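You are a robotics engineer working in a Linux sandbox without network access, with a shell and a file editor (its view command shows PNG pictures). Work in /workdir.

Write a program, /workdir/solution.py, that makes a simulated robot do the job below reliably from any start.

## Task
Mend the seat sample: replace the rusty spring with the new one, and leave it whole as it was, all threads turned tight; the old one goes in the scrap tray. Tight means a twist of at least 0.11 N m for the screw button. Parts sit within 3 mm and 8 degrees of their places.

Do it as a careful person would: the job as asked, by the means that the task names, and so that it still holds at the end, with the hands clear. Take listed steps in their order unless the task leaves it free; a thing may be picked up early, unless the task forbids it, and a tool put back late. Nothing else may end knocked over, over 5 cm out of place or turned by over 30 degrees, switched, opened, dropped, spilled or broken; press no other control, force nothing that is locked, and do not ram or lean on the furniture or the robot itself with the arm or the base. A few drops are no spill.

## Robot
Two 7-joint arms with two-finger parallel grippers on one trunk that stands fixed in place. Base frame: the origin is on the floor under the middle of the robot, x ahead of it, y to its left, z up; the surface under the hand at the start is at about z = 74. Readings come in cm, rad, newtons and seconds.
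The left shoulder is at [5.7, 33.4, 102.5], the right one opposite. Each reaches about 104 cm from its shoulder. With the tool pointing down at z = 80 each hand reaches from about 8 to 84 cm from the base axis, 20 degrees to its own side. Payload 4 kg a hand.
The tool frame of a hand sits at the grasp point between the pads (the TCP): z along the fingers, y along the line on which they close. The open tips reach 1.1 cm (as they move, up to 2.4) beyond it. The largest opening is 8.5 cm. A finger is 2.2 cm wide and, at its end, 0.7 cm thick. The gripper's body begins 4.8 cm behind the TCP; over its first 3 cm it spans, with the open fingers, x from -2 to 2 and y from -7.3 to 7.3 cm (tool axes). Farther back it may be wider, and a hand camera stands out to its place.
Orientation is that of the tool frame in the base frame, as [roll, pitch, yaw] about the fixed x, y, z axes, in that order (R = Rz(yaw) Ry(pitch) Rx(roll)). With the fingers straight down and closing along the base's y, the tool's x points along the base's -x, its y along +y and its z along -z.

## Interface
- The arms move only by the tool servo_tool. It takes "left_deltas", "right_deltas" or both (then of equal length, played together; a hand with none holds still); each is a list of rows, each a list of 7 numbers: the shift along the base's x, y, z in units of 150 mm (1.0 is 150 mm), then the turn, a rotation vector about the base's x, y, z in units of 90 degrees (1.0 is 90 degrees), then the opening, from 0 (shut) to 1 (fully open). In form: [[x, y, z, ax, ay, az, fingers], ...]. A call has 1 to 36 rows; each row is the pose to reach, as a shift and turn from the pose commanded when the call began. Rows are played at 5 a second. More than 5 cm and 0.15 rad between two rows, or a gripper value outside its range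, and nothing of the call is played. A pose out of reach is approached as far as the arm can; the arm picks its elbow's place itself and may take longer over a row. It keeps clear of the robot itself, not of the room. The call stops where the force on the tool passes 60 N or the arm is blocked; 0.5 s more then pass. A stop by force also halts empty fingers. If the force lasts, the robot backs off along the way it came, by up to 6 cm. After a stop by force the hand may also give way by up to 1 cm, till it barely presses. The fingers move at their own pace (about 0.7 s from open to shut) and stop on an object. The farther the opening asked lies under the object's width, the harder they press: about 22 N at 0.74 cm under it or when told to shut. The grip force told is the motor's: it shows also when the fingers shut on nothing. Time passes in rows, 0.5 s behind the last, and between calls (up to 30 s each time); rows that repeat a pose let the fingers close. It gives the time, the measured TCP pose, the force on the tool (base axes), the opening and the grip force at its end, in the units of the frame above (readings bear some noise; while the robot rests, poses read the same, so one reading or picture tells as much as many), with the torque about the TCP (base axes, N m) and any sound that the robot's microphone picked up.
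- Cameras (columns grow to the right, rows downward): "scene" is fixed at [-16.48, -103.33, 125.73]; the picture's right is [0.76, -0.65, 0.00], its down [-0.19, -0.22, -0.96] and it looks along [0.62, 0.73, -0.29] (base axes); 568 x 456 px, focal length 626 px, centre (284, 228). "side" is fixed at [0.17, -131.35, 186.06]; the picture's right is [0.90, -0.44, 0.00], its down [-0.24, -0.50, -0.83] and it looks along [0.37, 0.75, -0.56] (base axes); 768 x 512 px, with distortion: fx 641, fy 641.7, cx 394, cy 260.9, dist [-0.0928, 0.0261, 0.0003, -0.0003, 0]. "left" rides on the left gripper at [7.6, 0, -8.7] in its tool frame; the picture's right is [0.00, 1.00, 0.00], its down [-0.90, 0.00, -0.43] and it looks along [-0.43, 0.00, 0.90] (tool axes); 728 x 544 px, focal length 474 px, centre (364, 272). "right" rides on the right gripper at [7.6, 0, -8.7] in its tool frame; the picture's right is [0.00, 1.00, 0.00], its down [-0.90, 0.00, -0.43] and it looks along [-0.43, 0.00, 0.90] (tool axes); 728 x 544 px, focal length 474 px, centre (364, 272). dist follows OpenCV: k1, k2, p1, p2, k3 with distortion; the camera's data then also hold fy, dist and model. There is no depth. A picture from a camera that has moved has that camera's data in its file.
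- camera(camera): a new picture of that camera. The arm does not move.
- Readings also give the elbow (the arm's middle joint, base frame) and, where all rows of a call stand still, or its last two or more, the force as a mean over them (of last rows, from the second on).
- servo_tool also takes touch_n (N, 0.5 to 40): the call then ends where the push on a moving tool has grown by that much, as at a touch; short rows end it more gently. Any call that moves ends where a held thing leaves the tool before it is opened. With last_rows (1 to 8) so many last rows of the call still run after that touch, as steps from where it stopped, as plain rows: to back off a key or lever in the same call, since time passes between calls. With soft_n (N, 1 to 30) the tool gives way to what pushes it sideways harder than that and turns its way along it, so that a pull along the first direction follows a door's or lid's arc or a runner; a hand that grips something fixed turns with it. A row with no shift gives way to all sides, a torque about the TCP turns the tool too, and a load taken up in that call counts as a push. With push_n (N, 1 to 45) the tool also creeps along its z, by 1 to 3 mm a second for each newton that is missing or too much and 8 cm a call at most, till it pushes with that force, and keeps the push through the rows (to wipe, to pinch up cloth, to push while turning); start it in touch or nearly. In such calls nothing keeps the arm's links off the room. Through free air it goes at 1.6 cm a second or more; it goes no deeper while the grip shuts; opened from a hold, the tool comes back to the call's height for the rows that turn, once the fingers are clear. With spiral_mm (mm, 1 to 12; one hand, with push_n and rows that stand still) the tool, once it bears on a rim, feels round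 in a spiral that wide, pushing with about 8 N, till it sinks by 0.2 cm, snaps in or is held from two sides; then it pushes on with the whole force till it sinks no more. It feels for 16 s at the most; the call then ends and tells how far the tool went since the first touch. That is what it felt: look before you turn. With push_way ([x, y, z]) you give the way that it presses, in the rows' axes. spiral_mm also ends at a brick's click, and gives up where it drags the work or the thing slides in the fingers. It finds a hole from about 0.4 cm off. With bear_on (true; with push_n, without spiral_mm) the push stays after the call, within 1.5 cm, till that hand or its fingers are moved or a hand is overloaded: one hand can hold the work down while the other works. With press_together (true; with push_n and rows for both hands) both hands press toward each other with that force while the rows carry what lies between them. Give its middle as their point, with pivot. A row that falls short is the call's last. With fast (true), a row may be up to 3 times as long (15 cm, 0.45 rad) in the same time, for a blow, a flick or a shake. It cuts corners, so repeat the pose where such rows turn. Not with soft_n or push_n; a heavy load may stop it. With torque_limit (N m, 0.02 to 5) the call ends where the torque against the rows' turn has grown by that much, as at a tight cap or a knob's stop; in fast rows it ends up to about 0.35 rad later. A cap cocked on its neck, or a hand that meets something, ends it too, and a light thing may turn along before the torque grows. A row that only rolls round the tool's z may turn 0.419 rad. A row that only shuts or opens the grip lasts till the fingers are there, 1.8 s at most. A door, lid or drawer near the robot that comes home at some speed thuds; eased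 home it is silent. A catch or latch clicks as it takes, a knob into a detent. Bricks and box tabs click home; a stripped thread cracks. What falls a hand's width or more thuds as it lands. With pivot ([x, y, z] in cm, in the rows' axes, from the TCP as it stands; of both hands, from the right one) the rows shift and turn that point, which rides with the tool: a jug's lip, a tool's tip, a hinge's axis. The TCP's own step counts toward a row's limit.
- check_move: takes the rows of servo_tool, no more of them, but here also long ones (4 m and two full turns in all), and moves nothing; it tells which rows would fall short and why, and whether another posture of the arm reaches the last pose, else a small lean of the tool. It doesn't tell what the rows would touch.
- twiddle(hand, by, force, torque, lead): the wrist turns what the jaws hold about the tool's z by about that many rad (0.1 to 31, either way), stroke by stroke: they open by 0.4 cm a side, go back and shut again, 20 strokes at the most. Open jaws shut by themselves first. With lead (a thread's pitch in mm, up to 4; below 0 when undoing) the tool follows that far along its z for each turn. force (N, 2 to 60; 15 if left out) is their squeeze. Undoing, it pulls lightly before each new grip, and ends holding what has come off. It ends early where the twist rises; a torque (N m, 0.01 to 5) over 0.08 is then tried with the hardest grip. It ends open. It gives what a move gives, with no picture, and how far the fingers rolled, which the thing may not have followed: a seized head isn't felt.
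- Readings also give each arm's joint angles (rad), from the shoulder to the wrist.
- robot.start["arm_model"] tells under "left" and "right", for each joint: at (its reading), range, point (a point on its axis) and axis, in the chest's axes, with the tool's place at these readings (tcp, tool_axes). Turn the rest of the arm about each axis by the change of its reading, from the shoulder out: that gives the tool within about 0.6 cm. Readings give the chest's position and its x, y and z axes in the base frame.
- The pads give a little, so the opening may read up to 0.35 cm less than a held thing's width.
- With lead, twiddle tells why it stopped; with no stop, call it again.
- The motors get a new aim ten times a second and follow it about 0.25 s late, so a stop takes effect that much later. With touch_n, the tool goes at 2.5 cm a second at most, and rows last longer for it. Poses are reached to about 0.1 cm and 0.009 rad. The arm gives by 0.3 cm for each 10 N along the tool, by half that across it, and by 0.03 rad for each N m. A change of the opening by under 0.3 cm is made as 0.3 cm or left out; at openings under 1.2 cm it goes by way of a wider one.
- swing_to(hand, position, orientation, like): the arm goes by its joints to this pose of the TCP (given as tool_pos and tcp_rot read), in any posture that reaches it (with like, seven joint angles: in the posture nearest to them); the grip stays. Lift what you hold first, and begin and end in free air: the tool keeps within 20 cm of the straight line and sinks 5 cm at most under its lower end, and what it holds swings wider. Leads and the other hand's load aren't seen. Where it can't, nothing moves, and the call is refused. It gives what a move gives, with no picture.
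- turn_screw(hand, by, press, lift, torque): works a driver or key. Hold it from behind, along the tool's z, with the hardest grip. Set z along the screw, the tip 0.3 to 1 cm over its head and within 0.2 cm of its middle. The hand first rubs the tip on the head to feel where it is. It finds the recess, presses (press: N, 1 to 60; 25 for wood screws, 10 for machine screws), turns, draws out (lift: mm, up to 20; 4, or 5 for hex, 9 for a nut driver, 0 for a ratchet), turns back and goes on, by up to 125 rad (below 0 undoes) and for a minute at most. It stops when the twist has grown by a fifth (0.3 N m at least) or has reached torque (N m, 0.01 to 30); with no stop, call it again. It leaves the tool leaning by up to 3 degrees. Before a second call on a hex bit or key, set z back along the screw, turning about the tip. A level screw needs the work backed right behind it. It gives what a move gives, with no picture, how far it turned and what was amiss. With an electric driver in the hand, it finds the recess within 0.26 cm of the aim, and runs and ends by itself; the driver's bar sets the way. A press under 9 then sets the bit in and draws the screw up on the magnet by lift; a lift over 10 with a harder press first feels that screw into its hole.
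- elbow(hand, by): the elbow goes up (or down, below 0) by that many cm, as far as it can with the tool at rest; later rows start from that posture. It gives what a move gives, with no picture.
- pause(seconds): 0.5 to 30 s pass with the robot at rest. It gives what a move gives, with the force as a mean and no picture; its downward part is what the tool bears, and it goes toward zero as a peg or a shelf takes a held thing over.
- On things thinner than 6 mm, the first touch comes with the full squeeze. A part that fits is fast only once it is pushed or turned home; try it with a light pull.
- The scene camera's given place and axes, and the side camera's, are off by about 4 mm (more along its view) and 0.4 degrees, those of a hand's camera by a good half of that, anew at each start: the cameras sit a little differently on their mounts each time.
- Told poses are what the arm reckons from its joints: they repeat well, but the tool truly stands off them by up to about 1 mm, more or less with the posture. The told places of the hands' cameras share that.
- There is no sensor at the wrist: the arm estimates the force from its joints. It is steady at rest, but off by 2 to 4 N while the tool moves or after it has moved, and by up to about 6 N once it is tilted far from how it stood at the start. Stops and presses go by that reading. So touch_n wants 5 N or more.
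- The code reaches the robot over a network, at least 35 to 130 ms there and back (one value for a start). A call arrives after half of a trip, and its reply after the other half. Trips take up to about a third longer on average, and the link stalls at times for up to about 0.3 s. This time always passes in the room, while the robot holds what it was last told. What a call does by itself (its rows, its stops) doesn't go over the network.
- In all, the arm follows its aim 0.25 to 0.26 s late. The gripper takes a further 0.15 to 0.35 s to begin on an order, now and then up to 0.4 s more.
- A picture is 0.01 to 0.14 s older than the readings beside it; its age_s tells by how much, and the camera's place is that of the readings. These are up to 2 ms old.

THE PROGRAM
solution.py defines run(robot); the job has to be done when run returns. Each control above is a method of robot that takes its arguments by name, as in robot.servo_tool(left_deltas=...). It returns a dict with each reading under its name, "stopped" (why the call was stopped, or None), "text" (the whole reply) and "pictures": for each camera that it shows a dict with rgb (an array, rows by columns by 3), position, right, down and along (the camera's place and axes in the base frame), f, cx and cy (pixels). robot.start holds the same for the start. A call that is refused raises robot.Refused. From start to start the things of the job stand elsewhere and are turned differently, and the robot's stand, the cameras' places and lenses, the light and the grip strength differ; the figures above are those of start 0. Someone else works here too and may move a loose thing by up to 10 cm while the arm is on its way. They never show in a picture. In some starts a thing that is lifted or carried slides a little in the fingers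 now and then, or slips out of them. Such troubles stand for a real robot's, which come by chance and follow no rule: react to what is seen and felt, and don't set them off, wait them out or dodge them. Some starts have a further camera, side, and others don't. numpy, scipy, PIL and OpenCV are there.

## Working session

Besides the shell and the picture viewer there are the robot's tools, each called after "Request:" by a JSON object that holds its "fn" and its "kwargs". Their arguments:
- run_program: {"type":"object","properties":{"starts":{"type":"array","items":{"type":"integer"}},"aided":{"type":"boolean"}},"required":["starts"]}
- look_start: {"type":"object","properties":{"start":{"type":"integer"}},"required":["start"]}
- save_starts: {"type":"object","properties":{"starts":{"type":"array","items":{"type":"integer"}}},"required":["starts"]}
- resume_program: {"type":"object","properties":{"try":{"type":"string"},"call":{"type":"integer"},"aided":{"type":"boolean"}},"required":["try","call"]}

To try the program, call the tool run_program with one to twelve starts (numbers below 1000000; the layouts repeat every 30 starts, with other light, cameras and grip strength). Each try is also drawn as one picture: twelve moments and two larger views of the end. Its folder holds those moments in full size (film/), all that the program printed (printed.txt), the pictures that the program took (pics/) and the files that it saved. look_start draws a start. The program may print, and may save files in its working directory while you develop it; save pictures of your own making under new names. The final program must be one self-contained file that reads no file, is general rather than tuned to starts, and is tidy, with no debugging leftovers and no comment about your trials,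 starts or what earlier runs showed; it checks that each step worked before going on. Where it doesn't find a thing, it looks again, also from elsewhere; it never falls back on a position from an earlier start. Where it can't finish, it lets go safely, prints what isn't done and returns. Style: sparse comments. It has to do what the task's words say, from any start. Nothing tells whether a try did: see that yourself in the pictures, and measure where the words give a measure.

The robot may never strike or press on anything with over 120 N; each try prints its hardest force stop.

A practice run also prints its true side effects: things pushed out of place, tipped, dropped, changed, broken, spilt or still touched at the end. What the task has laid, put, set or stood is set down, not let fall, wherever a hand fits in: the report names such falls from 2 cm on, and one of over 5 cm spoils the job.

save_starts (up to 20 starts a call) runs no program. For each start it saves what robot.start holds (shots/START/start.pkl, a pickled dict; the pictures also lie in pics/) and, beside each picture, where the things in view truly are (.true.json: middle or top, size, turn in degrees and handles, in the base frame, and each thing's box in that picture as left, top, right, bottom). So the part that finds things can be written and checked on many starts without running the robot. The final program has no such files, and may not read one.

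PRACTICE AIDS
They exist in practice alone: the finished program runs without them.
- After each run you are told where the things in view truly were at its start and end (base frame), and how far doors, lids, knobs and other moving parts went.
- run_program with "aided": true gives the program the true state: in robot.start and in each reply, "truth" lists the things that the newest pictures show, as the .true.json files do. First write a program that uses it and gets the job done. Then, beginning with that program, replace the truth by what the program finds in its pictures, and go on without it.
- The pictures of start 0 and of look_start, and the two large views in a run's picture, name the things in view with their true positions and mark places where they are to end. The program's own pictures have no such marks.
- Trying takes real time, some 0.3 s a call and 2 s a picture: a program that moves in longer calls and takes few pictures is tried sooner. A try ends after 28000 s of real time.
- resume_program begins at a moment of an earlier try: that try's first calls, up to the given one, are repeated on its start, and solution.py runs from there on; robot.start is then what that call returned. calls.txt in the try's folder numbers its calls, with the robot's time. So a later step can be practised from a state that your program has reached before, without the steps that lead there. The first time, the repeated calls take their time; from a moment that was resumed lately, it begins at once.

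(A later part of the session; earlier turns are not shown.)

Request:
{"fn": "run_program", "kwargs": {"starts": [154,128,145,146,147,148,150,153,155,156,138,131], "aided": true}}

```text
start 154: the program ran to its end; ended at 1169 s after 655 calls; force stops 0; side effects: none; picture: runs/037_start154/film.png
truly, at the start (base frame, cm): frame block middle [60.5, 21.3, 77.9], turned -90.0 degrees; frame block middle [60.5, -4.3, 77.9], turned -90.0 degrees; seat slat middle [60.5, 8.5, 80.1], turned -90.0 degrees; spring middle [60.5, 16.6, 83.2], turned -90.0 degrees; spring middle [53.8, 34.9, 77.0], turned -165.0 degrees; spring middle [60.5, 5.8, 83.2], turned -90.0 degrees; spring middle [60.5, 0.4, 83.2], turned -90.0 degrees; edge foam block middle [60.5, 21.3, 83.2], turned -90.0 degrees; edge foam block middle [60.5, -4.3, 83.2], turned -90.0 degrees; felt pad middle [60.5, 8.5, 86.8], turned -90.0 degrees; firm foam pad middle [60.5, 8.5, 88.3], turned -90.0 degrees; soft foam pad middle [60.5, 8.5, 90.0], turned -90.0 degrees; cover pad middle [60.5, 8.5, 91.7], turned -90.0 degrees; screw button middle [60.5, 21.3, 93.4], turned -90.0 degrees; screw button middle [60.5, -4.3, 93.4], turned -90.0 degrees; rusty spring middle [60.5, 11.2, 83.2], turned -90.0 degrees
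truly, at the end (base frame, cm): frame block middle [60.5, 21.3, 77.9], turned -90.0 degrees; frame block middle [60.5, -4.3, 77.9], turned -90.0 degrees; seat slat middle [60.5, 8.5, 80.1], turned -90.0 degrees; spring middle [60.5, 16.6, 83.2], turned -90.0 degrees; spring middle [60.5, 11.2, 83.2], turned -125.0 degrees; spring middle [60.5, 5.8, 83.2], turned -90.0 degrees; spring middle [60.5, 0.4, 83.2], turned -90.0 degrees; edge foam block middle [60.5, 21.3, 83.2], turned -90.0 degrees; edge foam block middle [60.5, -4.3, 83.2], turned -90.0 degrees; felt pad middle [51.2, 9.0, 76.7], turned -92.0 degrees; firm foam pad middle [46.6, 9.0, 78.3], turned -92.0 degrees; soft foam pad middle [47.0, 9.0, 76.6], turned -90.0 degrees; cover pad middle [47.0, 8.9, 74.9], turned -90.0 degrees; screw button middle [73.0, 27.0, 74.9], turned -1.0 degrees; screw button middle [61.0, -16.9, 74.9], turned -44.0 degrees; rusty spring middle [48.4, -18.3, 77.4], turned -90.0 degrees
Trying to put back the felt pad: the felt pad is not in the hand
Trying to put back the felt pad: the felt pad has got away
Trying to put back the felt pad: the felt pad has got away
Trying to put back the felt pad: the left hand met something on its way
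Trying to put back the felt pad: the felt pad has got away
Trying to put back the felt pad: the left hand met something on its way
Trying to put back the felt pad: the felt pad has got away
Trying to put back the felt pad: the left hand met something on its way
Not done: put back the felt pad; put back the firm foam pad; put back the soft foam pad; put back the cover pad; screw on the left button; screw on the right button

start 128: the program ran to its end; ended at 1411 s after 831 calls; force stops 0; side effects: none; picture: runs/037_start128/film.png
truly, at the start (base frame, cm): frame block middle [55.5, 26.3, 77.9], turned -90.0 degrees; frame block middle [55.5, 0.7, 77.9], turned -90.0 degrees; seat slat middle [55.5, 13.5, 80.1], turned -90.0 degrees; spring middle [55.5, 21.6, 83.2], turned -90.0 degrees; spring middle [43.5, 40.0, 77.0], turned 77.0 degrees; spring middle [55.5, 10.8, 83.2], turned -90.0 degrees; spring middle [55.5, 5.4, 83.2], turned -90.0 degrees; edge foam block middle [55.5, 26.3, 83.2], turned -90.0 degrees; edge foam block middle [55.5, 0.7, 83.2], turned -90.0 degrees; felt pad middle [55.5, 13.5, 86.8], turned -90.0 degrees; firm foam pad middle [55.5, 13.5, 88.3], turned -90.0 degrees; soft foam pad middle [55.5, 13.5, 90.0], turned -90.0 degrees; cover pad middle [55.5, 13.5, 91.7], turned -90.0 degrees; screw button middle [55.5, 26.3, 93.4], turned -90.0 degrees; screw button middle [55.5, 0.7, 93.4], turned -90.0 degrees; rusty spring middle [55.5, 16.2, 83.2], turned -90.0 degrees
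truly, at the end (base frame, cm): frame block middle [55.5, 26.3, 77.9], turned -90.0 degrees; frame block middle [55.5, 0.7, 77.9], turned -90.0 degrees; seat slat middle [55.5, 13.5, 80.1], turned -90.0 degrees; spring middle [55.5, 21.6, 83.1], turned -90.0 degrees; spring middle [55.5, 16.2, 83.1], turned 78.0 degrees; spring middle [55.5, 10.8, 83.1], turned -90.0 degrees; spring middle [55.5, 5.4, 83.1], turned -90.0 degrees; edge foam block middle [55.4, 26.3, 83.1], turned -90.0 degrees; edge foam block middle [55.4, 0.6, 83.1], turned -90.0 degrees; felt pad middle [55.5, 13.6, 86.7], turned -90.0 degrees; firm foam pad middle [55.4, 13.5, 88.2], turned -90.0 degrees; soft foam pad middle [55.4, 13.6, 89.9], turned -90.0 degrees; cover pad middle [55.4, 13.5, 91.6], turned -90.0 degrees; screw button middle [55.5, 26.3, 93.4], turned -61.0 degrees; screw button middle [55.5, 0.7, 93.4], turned -69.0 degrees; rusty spring middle [43.8, -13.6, 77.4], turned -79.0 degrees
Trying to take off the soft foam pad: the soft foam pad is not in the hand
Trying to take off the felt pad: the felt pad is not in the hand

start 145: the program ran to its end; ended at 1675 s after 963 calls; force stops 0; side effects: none; picture: runs/037_start145/film.png
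truly, at the start (base frame, cm): frame block middle [60.5, 21.3, 77.9], turned -90.0 degrees; frame block middle [60.5, -4.3, 77.9], turned -90.0 degrees; seat slat middle [60.5, 8.5, 80.1], turned -90.0 degrees; spring middle [60.5, 16.6, 83.2], turned -90.0 degrees; spring middle [45.7, 26.0, 77.0], turned 142.0 degrees; spring middle [60.5, 5.8, 83.2], turned -90.0 degrees; spring middle [60.5, 0.4, 83.2], turned -90.0 degrees; edge foam block middle [60.5, 21.3, 83.2], turned -90.0 degrees; edge foam block middle [60.5, -4.3, 83.2], turned -90.0 degrees; felt pad middle [60.5, 8.5, 86.8], turned -90.0 degrees; firm foam pad middle [60.5, 8.5, 88.3], turned -90.0 degrees; soft foam pad middle [60.5, 8.5, 90.0], turned -90.0 degrees; cover pad middle [60.5, 8.5, 91.7], turned -90.0 degrees; screw button middle [60.5, 21.3, 93.4], turned -90.0 degrees; screw button middle [60.5, -4.3, 93.4], turned -90.0 degrees; rusty spring middle [60.5, 11.2, 83.2], turned -90.0 degrees
truly, at the end (base frame, cm): frame block middle [60.5, 21.3, 77.9], turned -90.0 degrees; frame block middle [60.6, -4.3, 77.9], turned -90.0 degrees; seat slat middle [60.5, 8.5, 80.1], turned -90.0 degrees; spring middle [60.5, 16.6, 83.1], turned -90.0 degrees; spring middle [60.6, 11.2, 83.1], turned 146.0 degrees; spring middle [60.6, 5.8, 83.1], turned -90.0 degrees; spring middle [60.6, 0.4, 83.1], turned -90.0 degrees; edge foam block middle [60.5, 21.3, 83.1], turned -90.0 degrees; edge foam block middle [60.6, -4.3, 83.1], turned -90.0 degrees; felt pad middle [60.6, 8.5, 86.7], turned -90.0 degrees; firm foam pad middle [60.5, 8.5, 88.2], turned -90.0 degrees; soft foam pad middle [60.5, 8.6, 89.9], turned -90.0 degrees; cover pad middle [60.5, 8.4, 91.6], turned -90.0 degrees;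 screw button middle [60.5, 21.3, 93.4], turned -61.0 degrees; screw button middle [60.6, -4.3, 93.4], turned -119.0 degrees; rusty spring middle [48.7, -18.4, 77.4], turned -90.0 degrees
Trying to take off the right button: the right button is not in the hand
Trying to take off the cover pad: the cover pad is not in the hand
Trying to take off the soft foam pad: the soft foam pad is not in the hand
Trying to fit the new spring: the new spring is not between the fingers
Trying to fit the new spring: the new spring is not in the hand
Trying to put back the felt pad: the felt pad is not in the hand

start 146: the program ran to its end; ended at 1740 s after 1040 calls; force stops 0; side effects: none; picture: runs/037_start146/film.png
truly, at the start (base frame, cm): frame block middle [60.5, 21.3, 77.9], turned -90.0 degrees; frame block middle [60.5, -4.3, 77.9], turned -90.0 degrees; seat slat middle [60.5, 8.5, 80.1], turned -90.0 degrees; spring middle [60.5, 16.6, 83.2], turned -90.0 degrees; spring middle [45.5, 11.8, 77.0], turned 99.0 degrees; spring middle [60.5, 5.8, 83.2], turned -90.0 degrees; spring middle [60.5, 0.4, 83.2], turned -90.0 degrees; edge foam block middle [60.5, 21.3, 83.2], turned -90.0 degrees; edge foam block middle [60.5, -4.3, 83.2], turned -90.0 degrees; felt pad middle [60.5, 8.5, 86.8], turned -90.0 degrees; firm foam pad middle [60.5, 8.5, 88.3], turned -90.0 degrees; soft foam pad middle [60.5, 8.5, 90.0], turned -90.0 degrees; cover pad middle [60.5, 8.5, 91.7], turned -90.0 degrees; screw button middle [60.5, 21.3, 93.4], turned -90.0 degrees; screw button middle [60.5, -4.3, 93.4], turned -90.0 degrees; rusty spring middle [60.5, 11.2, 83.2], turned -90.0 degrees
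truly, at the end (base frame, cm): frame block middle [60.5, 21.3, 77.9], turned -90.0 degrees; frame block middle [60.5, -4.3, 77.9], turned -90.0 degrees; seat slat middle [60.5, 8.5, 80.1], turned -90.0 degrees; spring middle [60.5, 16.6, 83.1], turned -90.0 degrees; spring middle [60.5, 11.2, 83.1], turned -147.0 degrees; spring middle [60.5, 5.8, 83.1], turned -90.0 degrees; spring middle [60.5, 0.4, 83.1], turned -90.0 degrees; edge foam block middle [60.6, 21.3, 83.1], turned -90.0 degrees; edge foam block middle [60.5, -4.3, 83.1], turned -90.0 degrees; felt pad middle [60.5, 8.4, 86.7], turned -90.0 degrees; firm foam pad middle [60.5, 8.4, 88.2], turned -90.0 degrees; soft foam pad middle [60.5, 8.5, 89.9], turned -90.0 degrees; cover pad middle [60.5, 8.5, 91.6], turned -90.0 degrees; screw button middle [60.5, 21.3, 93.4], turned 43.0 degrees; screw button middle [60.5, -4.3, 93.4], turned -21.0 degrees; rusty spring middle [48.8, -18.4, 77.4], turned -96.0 degrees
Trying to take off the firm foam pad: the firm foam pad is not in the hand
Trying to fit the new spring: the new spring is not in the hand
Trying to put back the cover pad: the cover pad is not in the hand

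start 147: the program ran to its end; ended at 1535 s after 941 calls; force stops 0; side effects: none; picture: runs/037_start147/film.png
truly, at the start (base frame, cm): frame block middle [55.5, 26.3, 77.9], turned -90.0 degrees; frame block middle [55.5, 0.7, 77.9], turned -90.0 degrees; seat slat middle [55.5, 13.5, 80.1], turned -90.0 degrees; spring middle [55.5, 21.6, 83.2], turned -90.0 degrees; spring middle [54.4, 40.6, 77.0], turned 4.0 degrees; spring middle [55.5, 10.8, 83.2], turned -90.0 degrees; spring middle [55.5, 5.4, 83.2], turned -90.0 degrees; edge foam block middle [55.5, 26.3, 83.2], turned -90.0 degrees; edge foam block middle [55.5, 0.7, 83.2], turned -90.0 degrees; felt pad middle [55.5, 13.5, 86.8], turned -90.0 degrees; firm foam pad middle [55.5, 13.5, 88.3], turned -90.0 degrees; soft foam pad middle [55.5, 13.5, 90.0], turned -90.0 degrees; cover pad middle [55.5, 13.5, 91.7], turned -90.0 degrees; screw button middle [55.5, 26.3, 93.4], turned -90.0 degrees; screw button middle [55.5, 0.7, 93.4], turned -90.0 degrees; rusty spring middle [55.5, 16.2, 83.2], turned -90.0 degrees
truly, at the end (base frame, cm): frame block middle [55.5, 26.3, 77.9], turned -90.0 degrees; frame block middle [55.5, 0.7, 77.9], turned -90.0 degrees; seat slat middle [55.5, 13.5, 80.1], turned -90.0 degrees; spring middle [55.5, 21.6, 83.1], turned -90.0 degrees; spring middle [55.5, 16.2, 83.1], turned 34.0 degrees; spring middle [55.5, 10.8, 83.1], turned -90.0 degrees; spring middle [55.5, 5.4, 83.1], turned -90.0 degrees; edge foam block middle [55.5, 26.3, 83.1], turned -90.0 degrees; edge foam block middle [55.5, 0.7, 83.1], turned -90.0 degrees; felt pad middle [55.5, 13.5, 86.7], turned -90.0 degrees; firm foam pad middle [55.5, 13.5, 88.2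], turned -90.0 degrees; soft foam pad middle [55.5, 13.5, 89.9], turned -90.0 degrees; cover pad middle [55.4, 13.4, 91.6], turned -90.0 degrees; screw button middle [55.5, 26.3, 93.4], turned -39.0 degrees; screw button middle [55.5, 0.7, 93.4], turned 99.0 degrees; rusty spring middle [43.4, -13.6, 77.4], turned -90.0 degrees
Trying to take off the left button: the left button is not in the hand
Trying to take off the firm foam pad: the firm foam pad sticks on the rods and slips in the fingers
Trying to take off the felt pad: the felt pad is not in the hand
Trying to fit the new spring: the new spring is not in the hand
Trying to put back the cover pad: the cover pad is not in the hand

start 148: the program ran to its end; ended at 1760 s after 984 calls; force stops 0; side effects: none; picture: runs/037_start148/film.png
truly, at the start (base frame, cm): frame block middle [60.5, 31.3, 77.9], turned -90.0 degrees; frame block middle [60.5, 5.7, 77.9], turned -90.0 degrees; seat slat middle [60.5, 18.5, 80.1], turned -90.0 degrees; spring middle [60.5, 26.6, 83.2], turned -90.0 degrees; spring middle [52.0, 41.1, 77.0], turned -50.0 degrees; spring middle [60.5, 15.8, 83.2], turned -90.0 degrees; spring middle [60.5, 10.4, 83.2], turned -90.0 degrees; edge foam block middle [60.5, 31.3, 83.2], turned -90.0 degrees; edge foam block middle [60.5, 5.7, 83.2], turned -90.0 degrees; felt pad middle [60.5, 18.5, 86.8], turned -90.0 degrees; firm foam pad middle [60.5, 18.5, 88.3], turned -90.0 degrees; soft foam pad middle [60.5, 18.5, 90.0], turned -90.0 degrees; cover pad middle [60.5, 18.5, 91.7], turned -90.0 degrees; screw button middle [60.5, 31.3, 93.4], turned -90.0 degrees; screw button middle [60.5, 5.7, 93.4], turned -90.0 degrees; rusty spring middle [60.5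, 21.2, 83.2], turned -90.0 degrees
truly, at the end (base frame, cm): frame block middle [60.5, 31.3, 77.9], turned -90.0 degrees; frame block middle [60.5, 5.7, 77.9], turned -90.0 degrees; seat slat middle [60.5, 18.5, 80.1], turned -90.0 degrees; spring middle [60.5, 26.6, 83.1], turned -90.0 degrees; spring middle [60.5, 21.1, 83.1], turned -30.0 degrees; spring middle [60.5, 15.8, 83.1], turned -90.0 degrees; spring middle [60.5, 10.4, 83.1], turned -90.0 degrees; edge foam block middle [60.6, 31.3, 83.1], turned -90.0 degrees; edge foam block middle [60.6, 5.7, 83.1], turned -90.0 degrees; felt pad middle [60.5, 18.6, 86.7], turned -90.0 degrees; firm foam pad middle [60.5, 18.6, 88.2], turned -90.0 degrees; soft foam pad middle [60.5, 18.6, 89.9], turned -90.0 degrees; cover pad middle [60.5, 18.6, 91.6], turned -90.0 degrees; screw button middle [60.5, 31.3, 93.4], turned 51.0 degrees; screw button middle [60.5, 5.7, 93.4], turned 133.0 degrees; rusty spring middle [48.8, -8.5, 77.4], turned -90.0 degrees
Trying to put back the felt pad: the felt pad is not in the hand
Trying to put back the felt pad: the felt pad has got away
Trying to put back the felt pad: the left hand met something on its way

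start 150: the program ran to its end; ended at 1586 s after 917 calls; force stops 0; side effects: none; picture: runs/037_start150/film.png
truly, at the start (base frame, cm): frame block middle [60.5, 21.3, 77.9], turned -90.0 degrees; frame block middle [60.5, -4.3, 77.9], turned -90.0 degrees; seat slat middle [60.5, 8.5, 80.1], turned -90.0 degrees; spring middle [60.5, 16.6, 83.2], turned -90.0 degrees; spring middle [58.0, 32.7, 77.0], turned 35.0 degrees; spring middle [60.5, 5.8, 83.2], turned -90.0 degrees; spring middle [60.5, 0.4, 83.2], turned -90.0 degrees; edge foam block middle [60.5, 21.3, 83.2], turned -90.0 degrees; edge foam block middle [60.5, -4.3, 83.2], turned -90.0 degrees; felt pad middle [60.5, 8.5, 86.8], turned -90.0 degrees; firm foam pad middle [60.5, 8.5, 88.3], turned -90.0 degrees; soft foam pad middle [60.5, 8.5, 90.0], turned -90.0 degrees; cover pad middle [60.5, 8.5, 91.7], turned -90.0 degrees; screw button middle [60.5, 21.3, 93.4], turned -90.0 degrees; screw button middle [60.5, -4.3, 93.4], turned -90.0 degrees; rusty spring middle [60.5, 11.2, 83.2], turned -90.0 degrees
truly, at the end (base frame, cm): frame block middle [60.5, 21.3, 77.9], turned -90.0 degrees; frame block middle [60.5, -4.3, 77.9], turned -90.0 degrees; seat slat middle [60.5, 8.5, 80.1], turned -90.0 degrees; spring middle [60.5, 16.6, 83.1], turned -90.0 degrees; spring middle [60.5, 11.2, 83.1], turned 65.0 degrees; spring middle [60.5, 5.8, 83.1], turned -90.0 degrees; spring middle [60.5, 0.4, 83.1], turned -90.0 degrees; edge foam block middle [60.5, 21.3, 83.1], turned -90.0 degrees; edge foam block middle [60.5, -4.4, 83.1], turned -90.0 degrees; felt pad middle [60.5, 8.4, 86.7], turned -90.0 degrees; firm foam pad middle [60.5, 8.5, 88.2], turned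 -90.0 degrees; soft foam pad middle [60.5, 8.5, 89.9], turned -90.0 degrees; cover pad middle [60.5, 8.5, 91.6], turned -90.0 degrees; screw button middle [60.5, 21.3, 93.4], turned 137.0 degrees; screw button middle [60.5, -4.3, 93.4], turned -50.0 degrees; rusty spring middle [48.8, -18.4, 77.4], turned -90.0 degrees
Trying to take off the soft foam pad: the soft foam pad is not in the hand
Trying to take off the felt pad: the felt pad is not in the hand
Trying to take off the felt pad: the felt pad lies where no hand can take it
Trying to screw on the left button: the left button is not in the hand

start 153: the program ran to its end; ended at 1846 s after 1083 calls; force stops 0; side effects: none; picture: runs/037_start153/film.png
truly, at the start (base frame, cm): frame block middle [60.5, 21.3, 77.9], turned -90.0 degrees; frame block middle [60.5, -4.3, 77.9], turned -90.0 degrees; seat slat middle [60.5, 8.5, 80.1], turned -90.0 degrees; spring middle [60.5, 16.6, 83.2], turned -90.0 degrees; spring middle [48.9, 10.2, 77.0], turned -30.0 degrees; spring middle [60.5, 5.8, 83.2], turned -90.0 degrees; spring middle [60.5, 0.4, 83.2], turned -90.0 degrees; edge foam block middle [60.5, 21.3, 83.2], turned -90.0 degrees; edge foam block middle [60.5, -4.3, 83.2], turned -90.0 degrees; felt pad middle [60.5, 8.5, 86.8], turned -90.0 degrees; firm foam pad middle [60.5, 8.5, 88.3], turned -90.0 degrees; soft foam pad middle [60.5, 8.5, 90.0], turned -90.0 degrees; cover pad middle [60.5, 8.5, 91.7], turned -90.0 degrees; screw button middle [60.5, 21.3, 93.4], turned -90.0 degrees; screw button middle [60.5, -4.3, 93.4], turned -90.0 degrees; rusty spring middle [60.5, 11.2, 83.2], turned -90.0 degrees
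truly, at the end (base frame, cm): frame block middle [60.5, 21.3, 77.9], turned -90.0 degrees; frame block middle [60.5, -4.3, 77.9], turned -90.0 degrees; seat slat middle [60.5, 8.5, 80.1], turned -90.0 degrees; spring middle [60.5, 16.6, 83.1], turned -90.0 degrees; spring middle [60.5, 11.2, 83.1], turned -33.0 degrees; spring middle [60.5, 5.8, 83.1], turned -90.0 degrees; spring middle [60.5, 0.4, 83.1], turned -90.0 degrees; edge foam block middle [60.5, 21.3, 83.1], turned -90.0 degrees; edge foam block middle [60.5, -4.4, 83.1], turned -90.0 degrees; felt pad middle [60.5, 8.4, 86.7], turned -90.0 degrees; firm foam pad middle [60.5, 8.5, 88.2], turned -90.0 degrees; soft foam pad middle [60.5, 8.5, 89.9], turned -90.0 degrees; cover pad middle [60.4, 8.6, 91.6], turned -90.0 degrees; screw button middle [60.5, 21.3, 93.4], turned -48.0 degrees; screw button middle [60.5, -4.3, 93.4], turned -40.0 degrees; rusty spring middle [48.4, -18.6, 77.4], turned -90.0 degrees
Trying to take off the cover pad: the cover pad is not in the hand
Trying to fit the new spring: the new spring is not in the hand
Trying to put back the firm foam pad: the firm foam pad is not in the hand
solution.py:1926: RuntimeWarning: invalid value encountered in arccos
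  _trace(Job,'take_stock',lambda r,s,v,p,pose:f"{p.name} {pose(p.middle)} rel={s.sample.inverse()(pose(p.middle)).round()} tilt={np.degrees(np.arccos(pose.R[2,2])):.0f} h={np.degrees(pose.heading):.0f} awry={p.awry} fitted={p in s.fitted}")
Trying to put back the soft foam pad: the soft foam pad is not in the hand

start 155: the program ran to its end; ended at 1616 s after 955 calls; force stops 0; side effects: none; picture: runs/037_start155/film.png
truly, at the start (base frame, cm): frame block middle [65.5, 31.3, 77.9], turned -90.0 degrees; frame block middle [65.5, 5.7, 77.9], turned -90.0 degrees; seat slat middle [65.5, 18.5, 80.1], turned -90.0 degrees; spring middle [65.5, 26.6, 83.2], turned -90.0 degrees; spring middle [54.4, 43.7, 77.0], turned 71.0 degrees; spring middle [65.5, 15.8, 83.2], turned -90.0 degrees; spring middle [65.5, 10.4, 83.2], turned -90.0 degrees; edge foam block middle [65.5, 31.3, 83.2], turned -90.0 degrees; edge foam block middle [65.5, 5.7, 83.2], turned -90.0 degrees; felt pad middle [65.5, 18.5, 86.8], turned -90.0 degrees; firm foam pad middle [65.5, 18.5, 88.3], turned -90.0 degrees; soft foam pad middle [65.5, 18.5, 90.0], turned -90.0 degrees; cover pad middle [65.5, 18.5, 91.7], turned -90.0 degrees; screw button middle [65.5, 31.3, 93.4], turned -90.0 degrees; screw button middle [65.5, 5.7, 93.4], turned -90.0 degrees; rusty spring middle [65.5, 21.2, 83.2], turned -90.0 degrees
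truly, at the end (base frame, cm): frame block middle [65.5, 31.3, 77.9], turned -90.0 degrees; frame block middle [65.5, 5.7, 77.9], turned -90.0 degrees; seat slat middle [65.5, 18.5, 80.1], turned -90.0 degrees; spring middle [65.5, 26.6, 83.1], turned -90.0 degrees; spring middle [65.6, 21.2, 83.1], turned 52.0 degrees; spring middle [65.5, 15.8, 83.1], turned -90.0 degrees; spring middle [65.5, 10.4, 83.1], turned -90.0 degrees; edge foam block middle [65.6, 31.3, 83.1], turned -90.0 degrees; edge foam block middle [65.6, 5.7, 83.1], turned -90.0 degrees; felt pad middle [65.6, 18.5, 86.7], turned -90.0 degrees; firm foam pad middle [65.5, 18.5, 88.2], turned -90.0 degrees; soft foam pad middle [65.5, 18.5, 89.9], turned -90.0 degrees; cover pad middle [65.5, 18.5, 91.6], turned -90.0 degrees; screw button middle [65.5, 31.3, 93.4], turned -125.0 degrees; screw button middle [65.5, 5.7, 93.4], turned 24.0 degrees; rusty spring middle [53.7, -8.6, 77.4], turned -91.0 degrees
Trying to take off the right button: the right button is not in the hand
Trying to take off the right button: the right button lies where no hand can take it
Trying to take off the left button: the left button is not in the hand
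Trying to take off the cover pad: the cover pad is not in the hand
Trying to fit the new spring: the new spring is not in the hand
Trying to screw on the right button: the right button is not between the fingers
Trying to screw on the right button: the right button is not where it was

start 156: the program ran to its end; ended at 1486 s after 923 calls; force stops 0; side effects: none; picture: runs/037_start156/film.png
truly, at the start (base frame, cm): frame block middle [65.5, 31.3, 77.9], turned -90.0 degrees; frame block middle [65.5, 5.7, 77.9], turned -90.0 degrees; seat slat middle [65.5, 18.5, 80.1], turned -90.0 degrees; spring middle [65.5, 26.6, 83.2], turned -90.0 degrees; spring middle [76.0, 30.4, 77.0], turned 16.0 degrees; spring middle [65.5, 15.8, 83.2], turned -90.0 degrees; spring middle [65.5, 10.4, 83.2], turned -90.0 degrees; edge foam block middle [65.5, 31.3, 83.2], turned -90.0 degrees; edge foam block middle [65.5, 5.7, 83.2], turned -90.0 degrees; felt pad middle [65.5, 18.5, 86.8], turned -90.0 degrees; firm foam pad middle [65.5, 18.5, 88.3], turned -90.0 degrees; soft foam pad middle [65.5, 18.5, 90.0], turned -90.0 degrees; cover pad middle [65.5, 18.5, 91.7], turned -90.0 degrees; screw button middle [65.5, 31.3, 93.4], turned -90.0 degrees; screw button middle [65.5, 5.7, 93.4], turned -90.0 degrees; rusty spring middle [65.5, 21.2, 83.2], turned -90.0 degrees
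truly, at the end (base frame, cm): frame block middle [65.5, 31.3, 77.9], turned -90.0 degrees; frame block middle [65.5, 5.7, 77.9], turned -90.0 degrees; seat slat middle [65.5, 18.5, 80.1], turned -90.0 degrees; spring middle [65.5, 26.6, 83.1], turned -90.0 degrees; spring middle [65.5, 21.3, 83.1], turned 26.0 degrees; spring middle [65.5, 15.8, 83.1], turned -90.0 degrees; spring middle [65.5, 10.4, 83.1], turned -90.0 degrees; edge foam block middle [65.5, 31.3, 83.1], turned -90.0 degrees; edge foam block middle [65.5, 5.7, 83.1], turned -90.0 degrees; felt pad middle [65.6, 18.4, 86.7], turned -90.0 degrees; firm foam pad middle [65.5, 18.5, 88.2], turned -90.0 degrees; soft foam pad middle [65.5, 18.5, 89.9], turned -90.0 degrees; cover pad middle [65.5, 18.5, 91.6], turned -90.0 degrees; screw button middle [65.5, 31.3, 93.4], turned -40.0 degrees; screw button middle [65.5, 5.7, 93.4], turned 76.0 degrees; rusty spring middle [53.8, -8.4, 77.4], turned -90.0 degrees
Trying to take off the firm foam pad: the firm foam pad is not in the hand
Trying to fit the new spring: the new spring is not in the hand
Trying to put back the soft foam pad: the soft foam pad is not in the hand

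start 138: the program ran to its end; ended at 1780 s after 1095 calls; force stops 0; side effects: none; picture: runs/037_start138/film.png
truly, at the start (base frame, cm): frame block middle [65.5, 21.3, 77.9], turned -90.0 degrees; frame block middle [65.5, -4.3, 77.9], turned -90.0 degrees; seat slat middle [65.5, 8.5, 80.1], turned -90.0 degrees; spring middle [65.5, 16.6, 83.2], turned -90.0 degrees; spring middle [52.1, 17.4, 77.0], turned 67.0 degrees; spring middle [65.5, 5.8, 83.2], turned -90.0 degrees; spring middle [65.5, 0.4, 83.2], turned -90.0 degrees; edge foam block middle [65.5, 21.3, 83.2], turned -90.0 degrees; edge foam block middle [65.5, -4.3, 83.2], turned -90.0 degrees; felt pad middle [65.5, 8.5, 86.8], turned -90.0 degrees; firm foam pad middle [65.5, 8.5, 88.3], turned -90.0 degrees; soft foam pad middle [65.5, 8.5, 90.0], turned -90.0 degrees; cover pad middle [65.5, 8.5, 91.7], turned -90.0 degrees; screw button middle [65.5, 21.3, 93.4], turned -90.0 degrees; screw button middle [65.5, -4.3, 93.4], turned -90.0 degrees; rusty spring middle [65.5, 11.2, 83.2], turned -90.0 degrees
truly, at the end (base frame, cm): frame block middle [65.5, 21.3, 77.9], turned -90.0 degrees; frame block middle [65.5, -4.3, 77.9], turned -90.0 degrees; seat slat middle [65.5, 8.5, 80.1], turned -90.0 degrees; spring middle [65.5, 16.7, 83.1], turned -91.0 degrees; spring middle [65.5, 11.2, 83.1], turned 67.0 degrees; spring middle [65.5, 5.8, 83.1], turned -90.0 degrees; spring middle [65.5, 0.4, 83.1], turned -90.0 degrees; edge foam block middle [65.5, 21.3, 83.1], turned -90.0 degrees; edge foam block middle [65.5, -4.3, 83.1], turned -90.0 degrees; felt pad middle [65.5, 8.5, 86.7], turned -90.0 degrees; firm foam pad middle [65.5, 8.4, 88.2],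 turned -90.0 degrees; soft foam pad middle [65.5, 8.4, 89.9], turned -90.0 degrees; cover pad middle [65.5, 8.4, 91.6], turned -90.0 degrees; screw button middle [65.5, 21.3, 93.4], turned 24.0 degrees; screw button middle [65.5, -4.3, 93.4], turned -9.0 degrees; rusty spring middle [53.8, -18.4, 77.4], turned -94.0 degrees
Trying to scrap the rusty spring: the rusty spring is not in the hand
Trying to put back the felt pad: the felt pad is not in the hand
Trying to put back the firm foam pad: the firm foam pad is not in the hand
Trying to put back the firm foam pad: the firm foam pad is not in the hand
Trying to put back the cover pad: the cover pad sticks on the rods

start 131: the program ran to its end; ended at 331 s after 181 calls; force stops 15, the hardest at 75 N; side effects: none; picture: runs/037_start131/film.png
truly, at the start (base frame, cm): frame block middle [60.5, 26.3, 77.9], turned -90.0 degrees; frame block middle [60.5, 0.7, 77.9], turned -90.0 degrees; seat slat middle [60.5, 13.5, 80.1], turned -90.0 degrees; spring middle [60.5, 21.6, 83.2], turned -90.0 degrees; spring middle [43.9, 27.8, 77.0], turned 84.0 degrees; spring middle [60.5, 10.8, 83.2], turned -90.0 degrees; spring middle [60.5, 5.4, 83.2], turned -90.0 degrees; edge foam block middle [60.5, 26.3, 83.2], turned -90.0 degrees; edge foam block middle [60.5, 0.7, 83.2], turned -90.0 degrees; felt pad middle [60.5, 13.5, 86.8], turned -90.0 degrees; firm foam pad middle [60.5, 13.5, 88.3], turned -90.0 degrees; soft foam pad middle [60.5, 13.5, 90.0], turned -90.0 degrees; cover pad middle [60.5, 13.5, 91.7], turned -90.0 degrees; screw button middle [60.5, 26.3, 93.4], turned -90.0 degrees; screw button middle [60.5, 0.7, 93.4], turned -90.0 degrees; rusty spring middle [60.5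, 16.2, 83.2], turned -90.0 degrees
truly, at the end (base frame, cm): frame block middle [60.5, 26.3, 77.9], turned -90.0 degrees; frame block middle [60.5, 0.7, 77.9], turned -90.0 degrees; seat slat middle [60.5, 13.5, 80.1], turned -90.0 degrees; spring middle [60.5, 21.6, 83.2], turned -90.0 degrees; spring middle [43.9, 27.8, 77.0], turned 84.0 degrees; spring middle [60.5, 10.8, 83.2], turned -90.0 degrees; spring middle [60.5, 5.4, 83.2], turned -90.0 degrees; edge foam block middle [60.5, 26.3, 83.2], turned -90.0 degrees; edge foam block middle [60.5, 0.7, 83.2], turned -90.0 degrees; felt pad middle [60.5, 13.5, 86.8], turned -90.0 degrees; firm foam pad middle [60.5, 13.5, 88.3], turned -90.0 degrees; soft foam pad middle [60.5, 13.5, 90.0], turned -90.0 degrees; cover pad middle [60.5, 13.5, 91.7], turned -90.0 degrees; screw button middle [60.5, 26.3, 93.4], turned -90.0 degrees; screw button middle [51.4, 52.3, 74.9], turned 15.0 degrees; rusty spring middle [60.5, 16.2, 83.2], turned -90.0 degrees
Trying to take off the right button: the right button is not in the hand
Trying to take off the right button: the right button is not in the hand
Trying to take off the right button: the left hand met something on its way
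Trying to take off the right button: the left hand met something on its way
Trying to take off the right button: the left hand met something on its way
Trying to take off the right button: the left hand met something on its way
Trying to take off the right button: the left hand met something on its way
Trying to take off the right button: the left hand met something on its way
Not done: take off the right button; take off the left button; take off the cover pad; take off the soft foam pad; take off the firm foam pad; take off the felt pad; scrap the rusty spring; fit the new spring; put back the felt pad; put back the firm foam pad; put back the soft foam pad; put back the cover pad; screw on the left button; screw on the right button
```

```bash
cd /workdir; ls; ls dev; cat dev/lg.sh dev/raw.sh dev/ev.sh; wc -l src/*
```

```text
dev
pics
runs
shots
solution.py
src
start0
build.py
chains.py
col.py
cy.py
drops.py
e1.py
e2.py
e3.py
e34.py
e35.py
e37.py
e37b.py
e4.py
e5.py
e6.py
e7.py
e8.py
e9.py
ed.py
ev.sh
final_031.py
final_036.py
lg.sh
lib0.py
mock.py
mont.py
off.py
raw.sh
show.py
sl.sh
src_before_034
summ.py
tr.py
tr2.py
unused.py
wrap.py
x1.py
x2.py
x3.py
x4.py
x5.py
x6.py
x7.py
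x8.py
x9.py
yw.py
zoom.py
#!/bin/bash
# lg.sh RUN [from-step] [to-step] : events only
awk -v a="${2:-0}" -v b="${3:-99}" '/^==== step/{s=$3} s>=a&&s<=b' /workdir/runs/$1/log.txt | grep -v 'approached as far as the arm can: row 1$' | grep -E "${P:-^====|PRINT|STOP|fit_|find_|free_spot|inspect|feel|REFUSED|END|Error|  T }" | cut -c1-${W:-175}
#!/bin/bash
# raw.sh RUN firstcall lastcall
awk -v a="$2" -v b="$3" '/^#[0-9]+/{n=substr($1,2)+0} n>=a&&n<=b' /workdir/runs/$1/log.txt | grep -v "approached as far" | sed -E 's/\[[0-9]+\|[0-9]+\]//; s/q7=[^ ]* el=[^ ]* //; s/ Tz=[^ ]*//; s/ +/ /g; s/\[ /[/g; s/a=\[-?0\. -?0\. -?0\. ?\] //; s/ foam pad| pad//g; s/.touch_n.: /t/; s/; the commanded.*//' | grep -vE "${V:-^#[0-9]+ pic}" | cut -c1-${W:-170}
#!/bin/bash
# ev.sh RUN pattern before after [nth]: raw log around the nth PRINT matching
n=$(awk -v p="$2" -v k="${5:-1}" '/^#[0-9]+/{n=substr($1,2)+0} /PRINT/ && $0~p {if(++c==k){print n; exit}}' /workdir/runs/$1/log.txt)
bash /workdir/dev/raw.sh $1 $((n-$3)) $((n+$4))
  124 src/a_geom.py
  177 src/b_see.py
  296 src/c_parts.py
  138 src/d_map.py
  276 src/e_arm.py
  811 src/f_job.py
 1822 total
```

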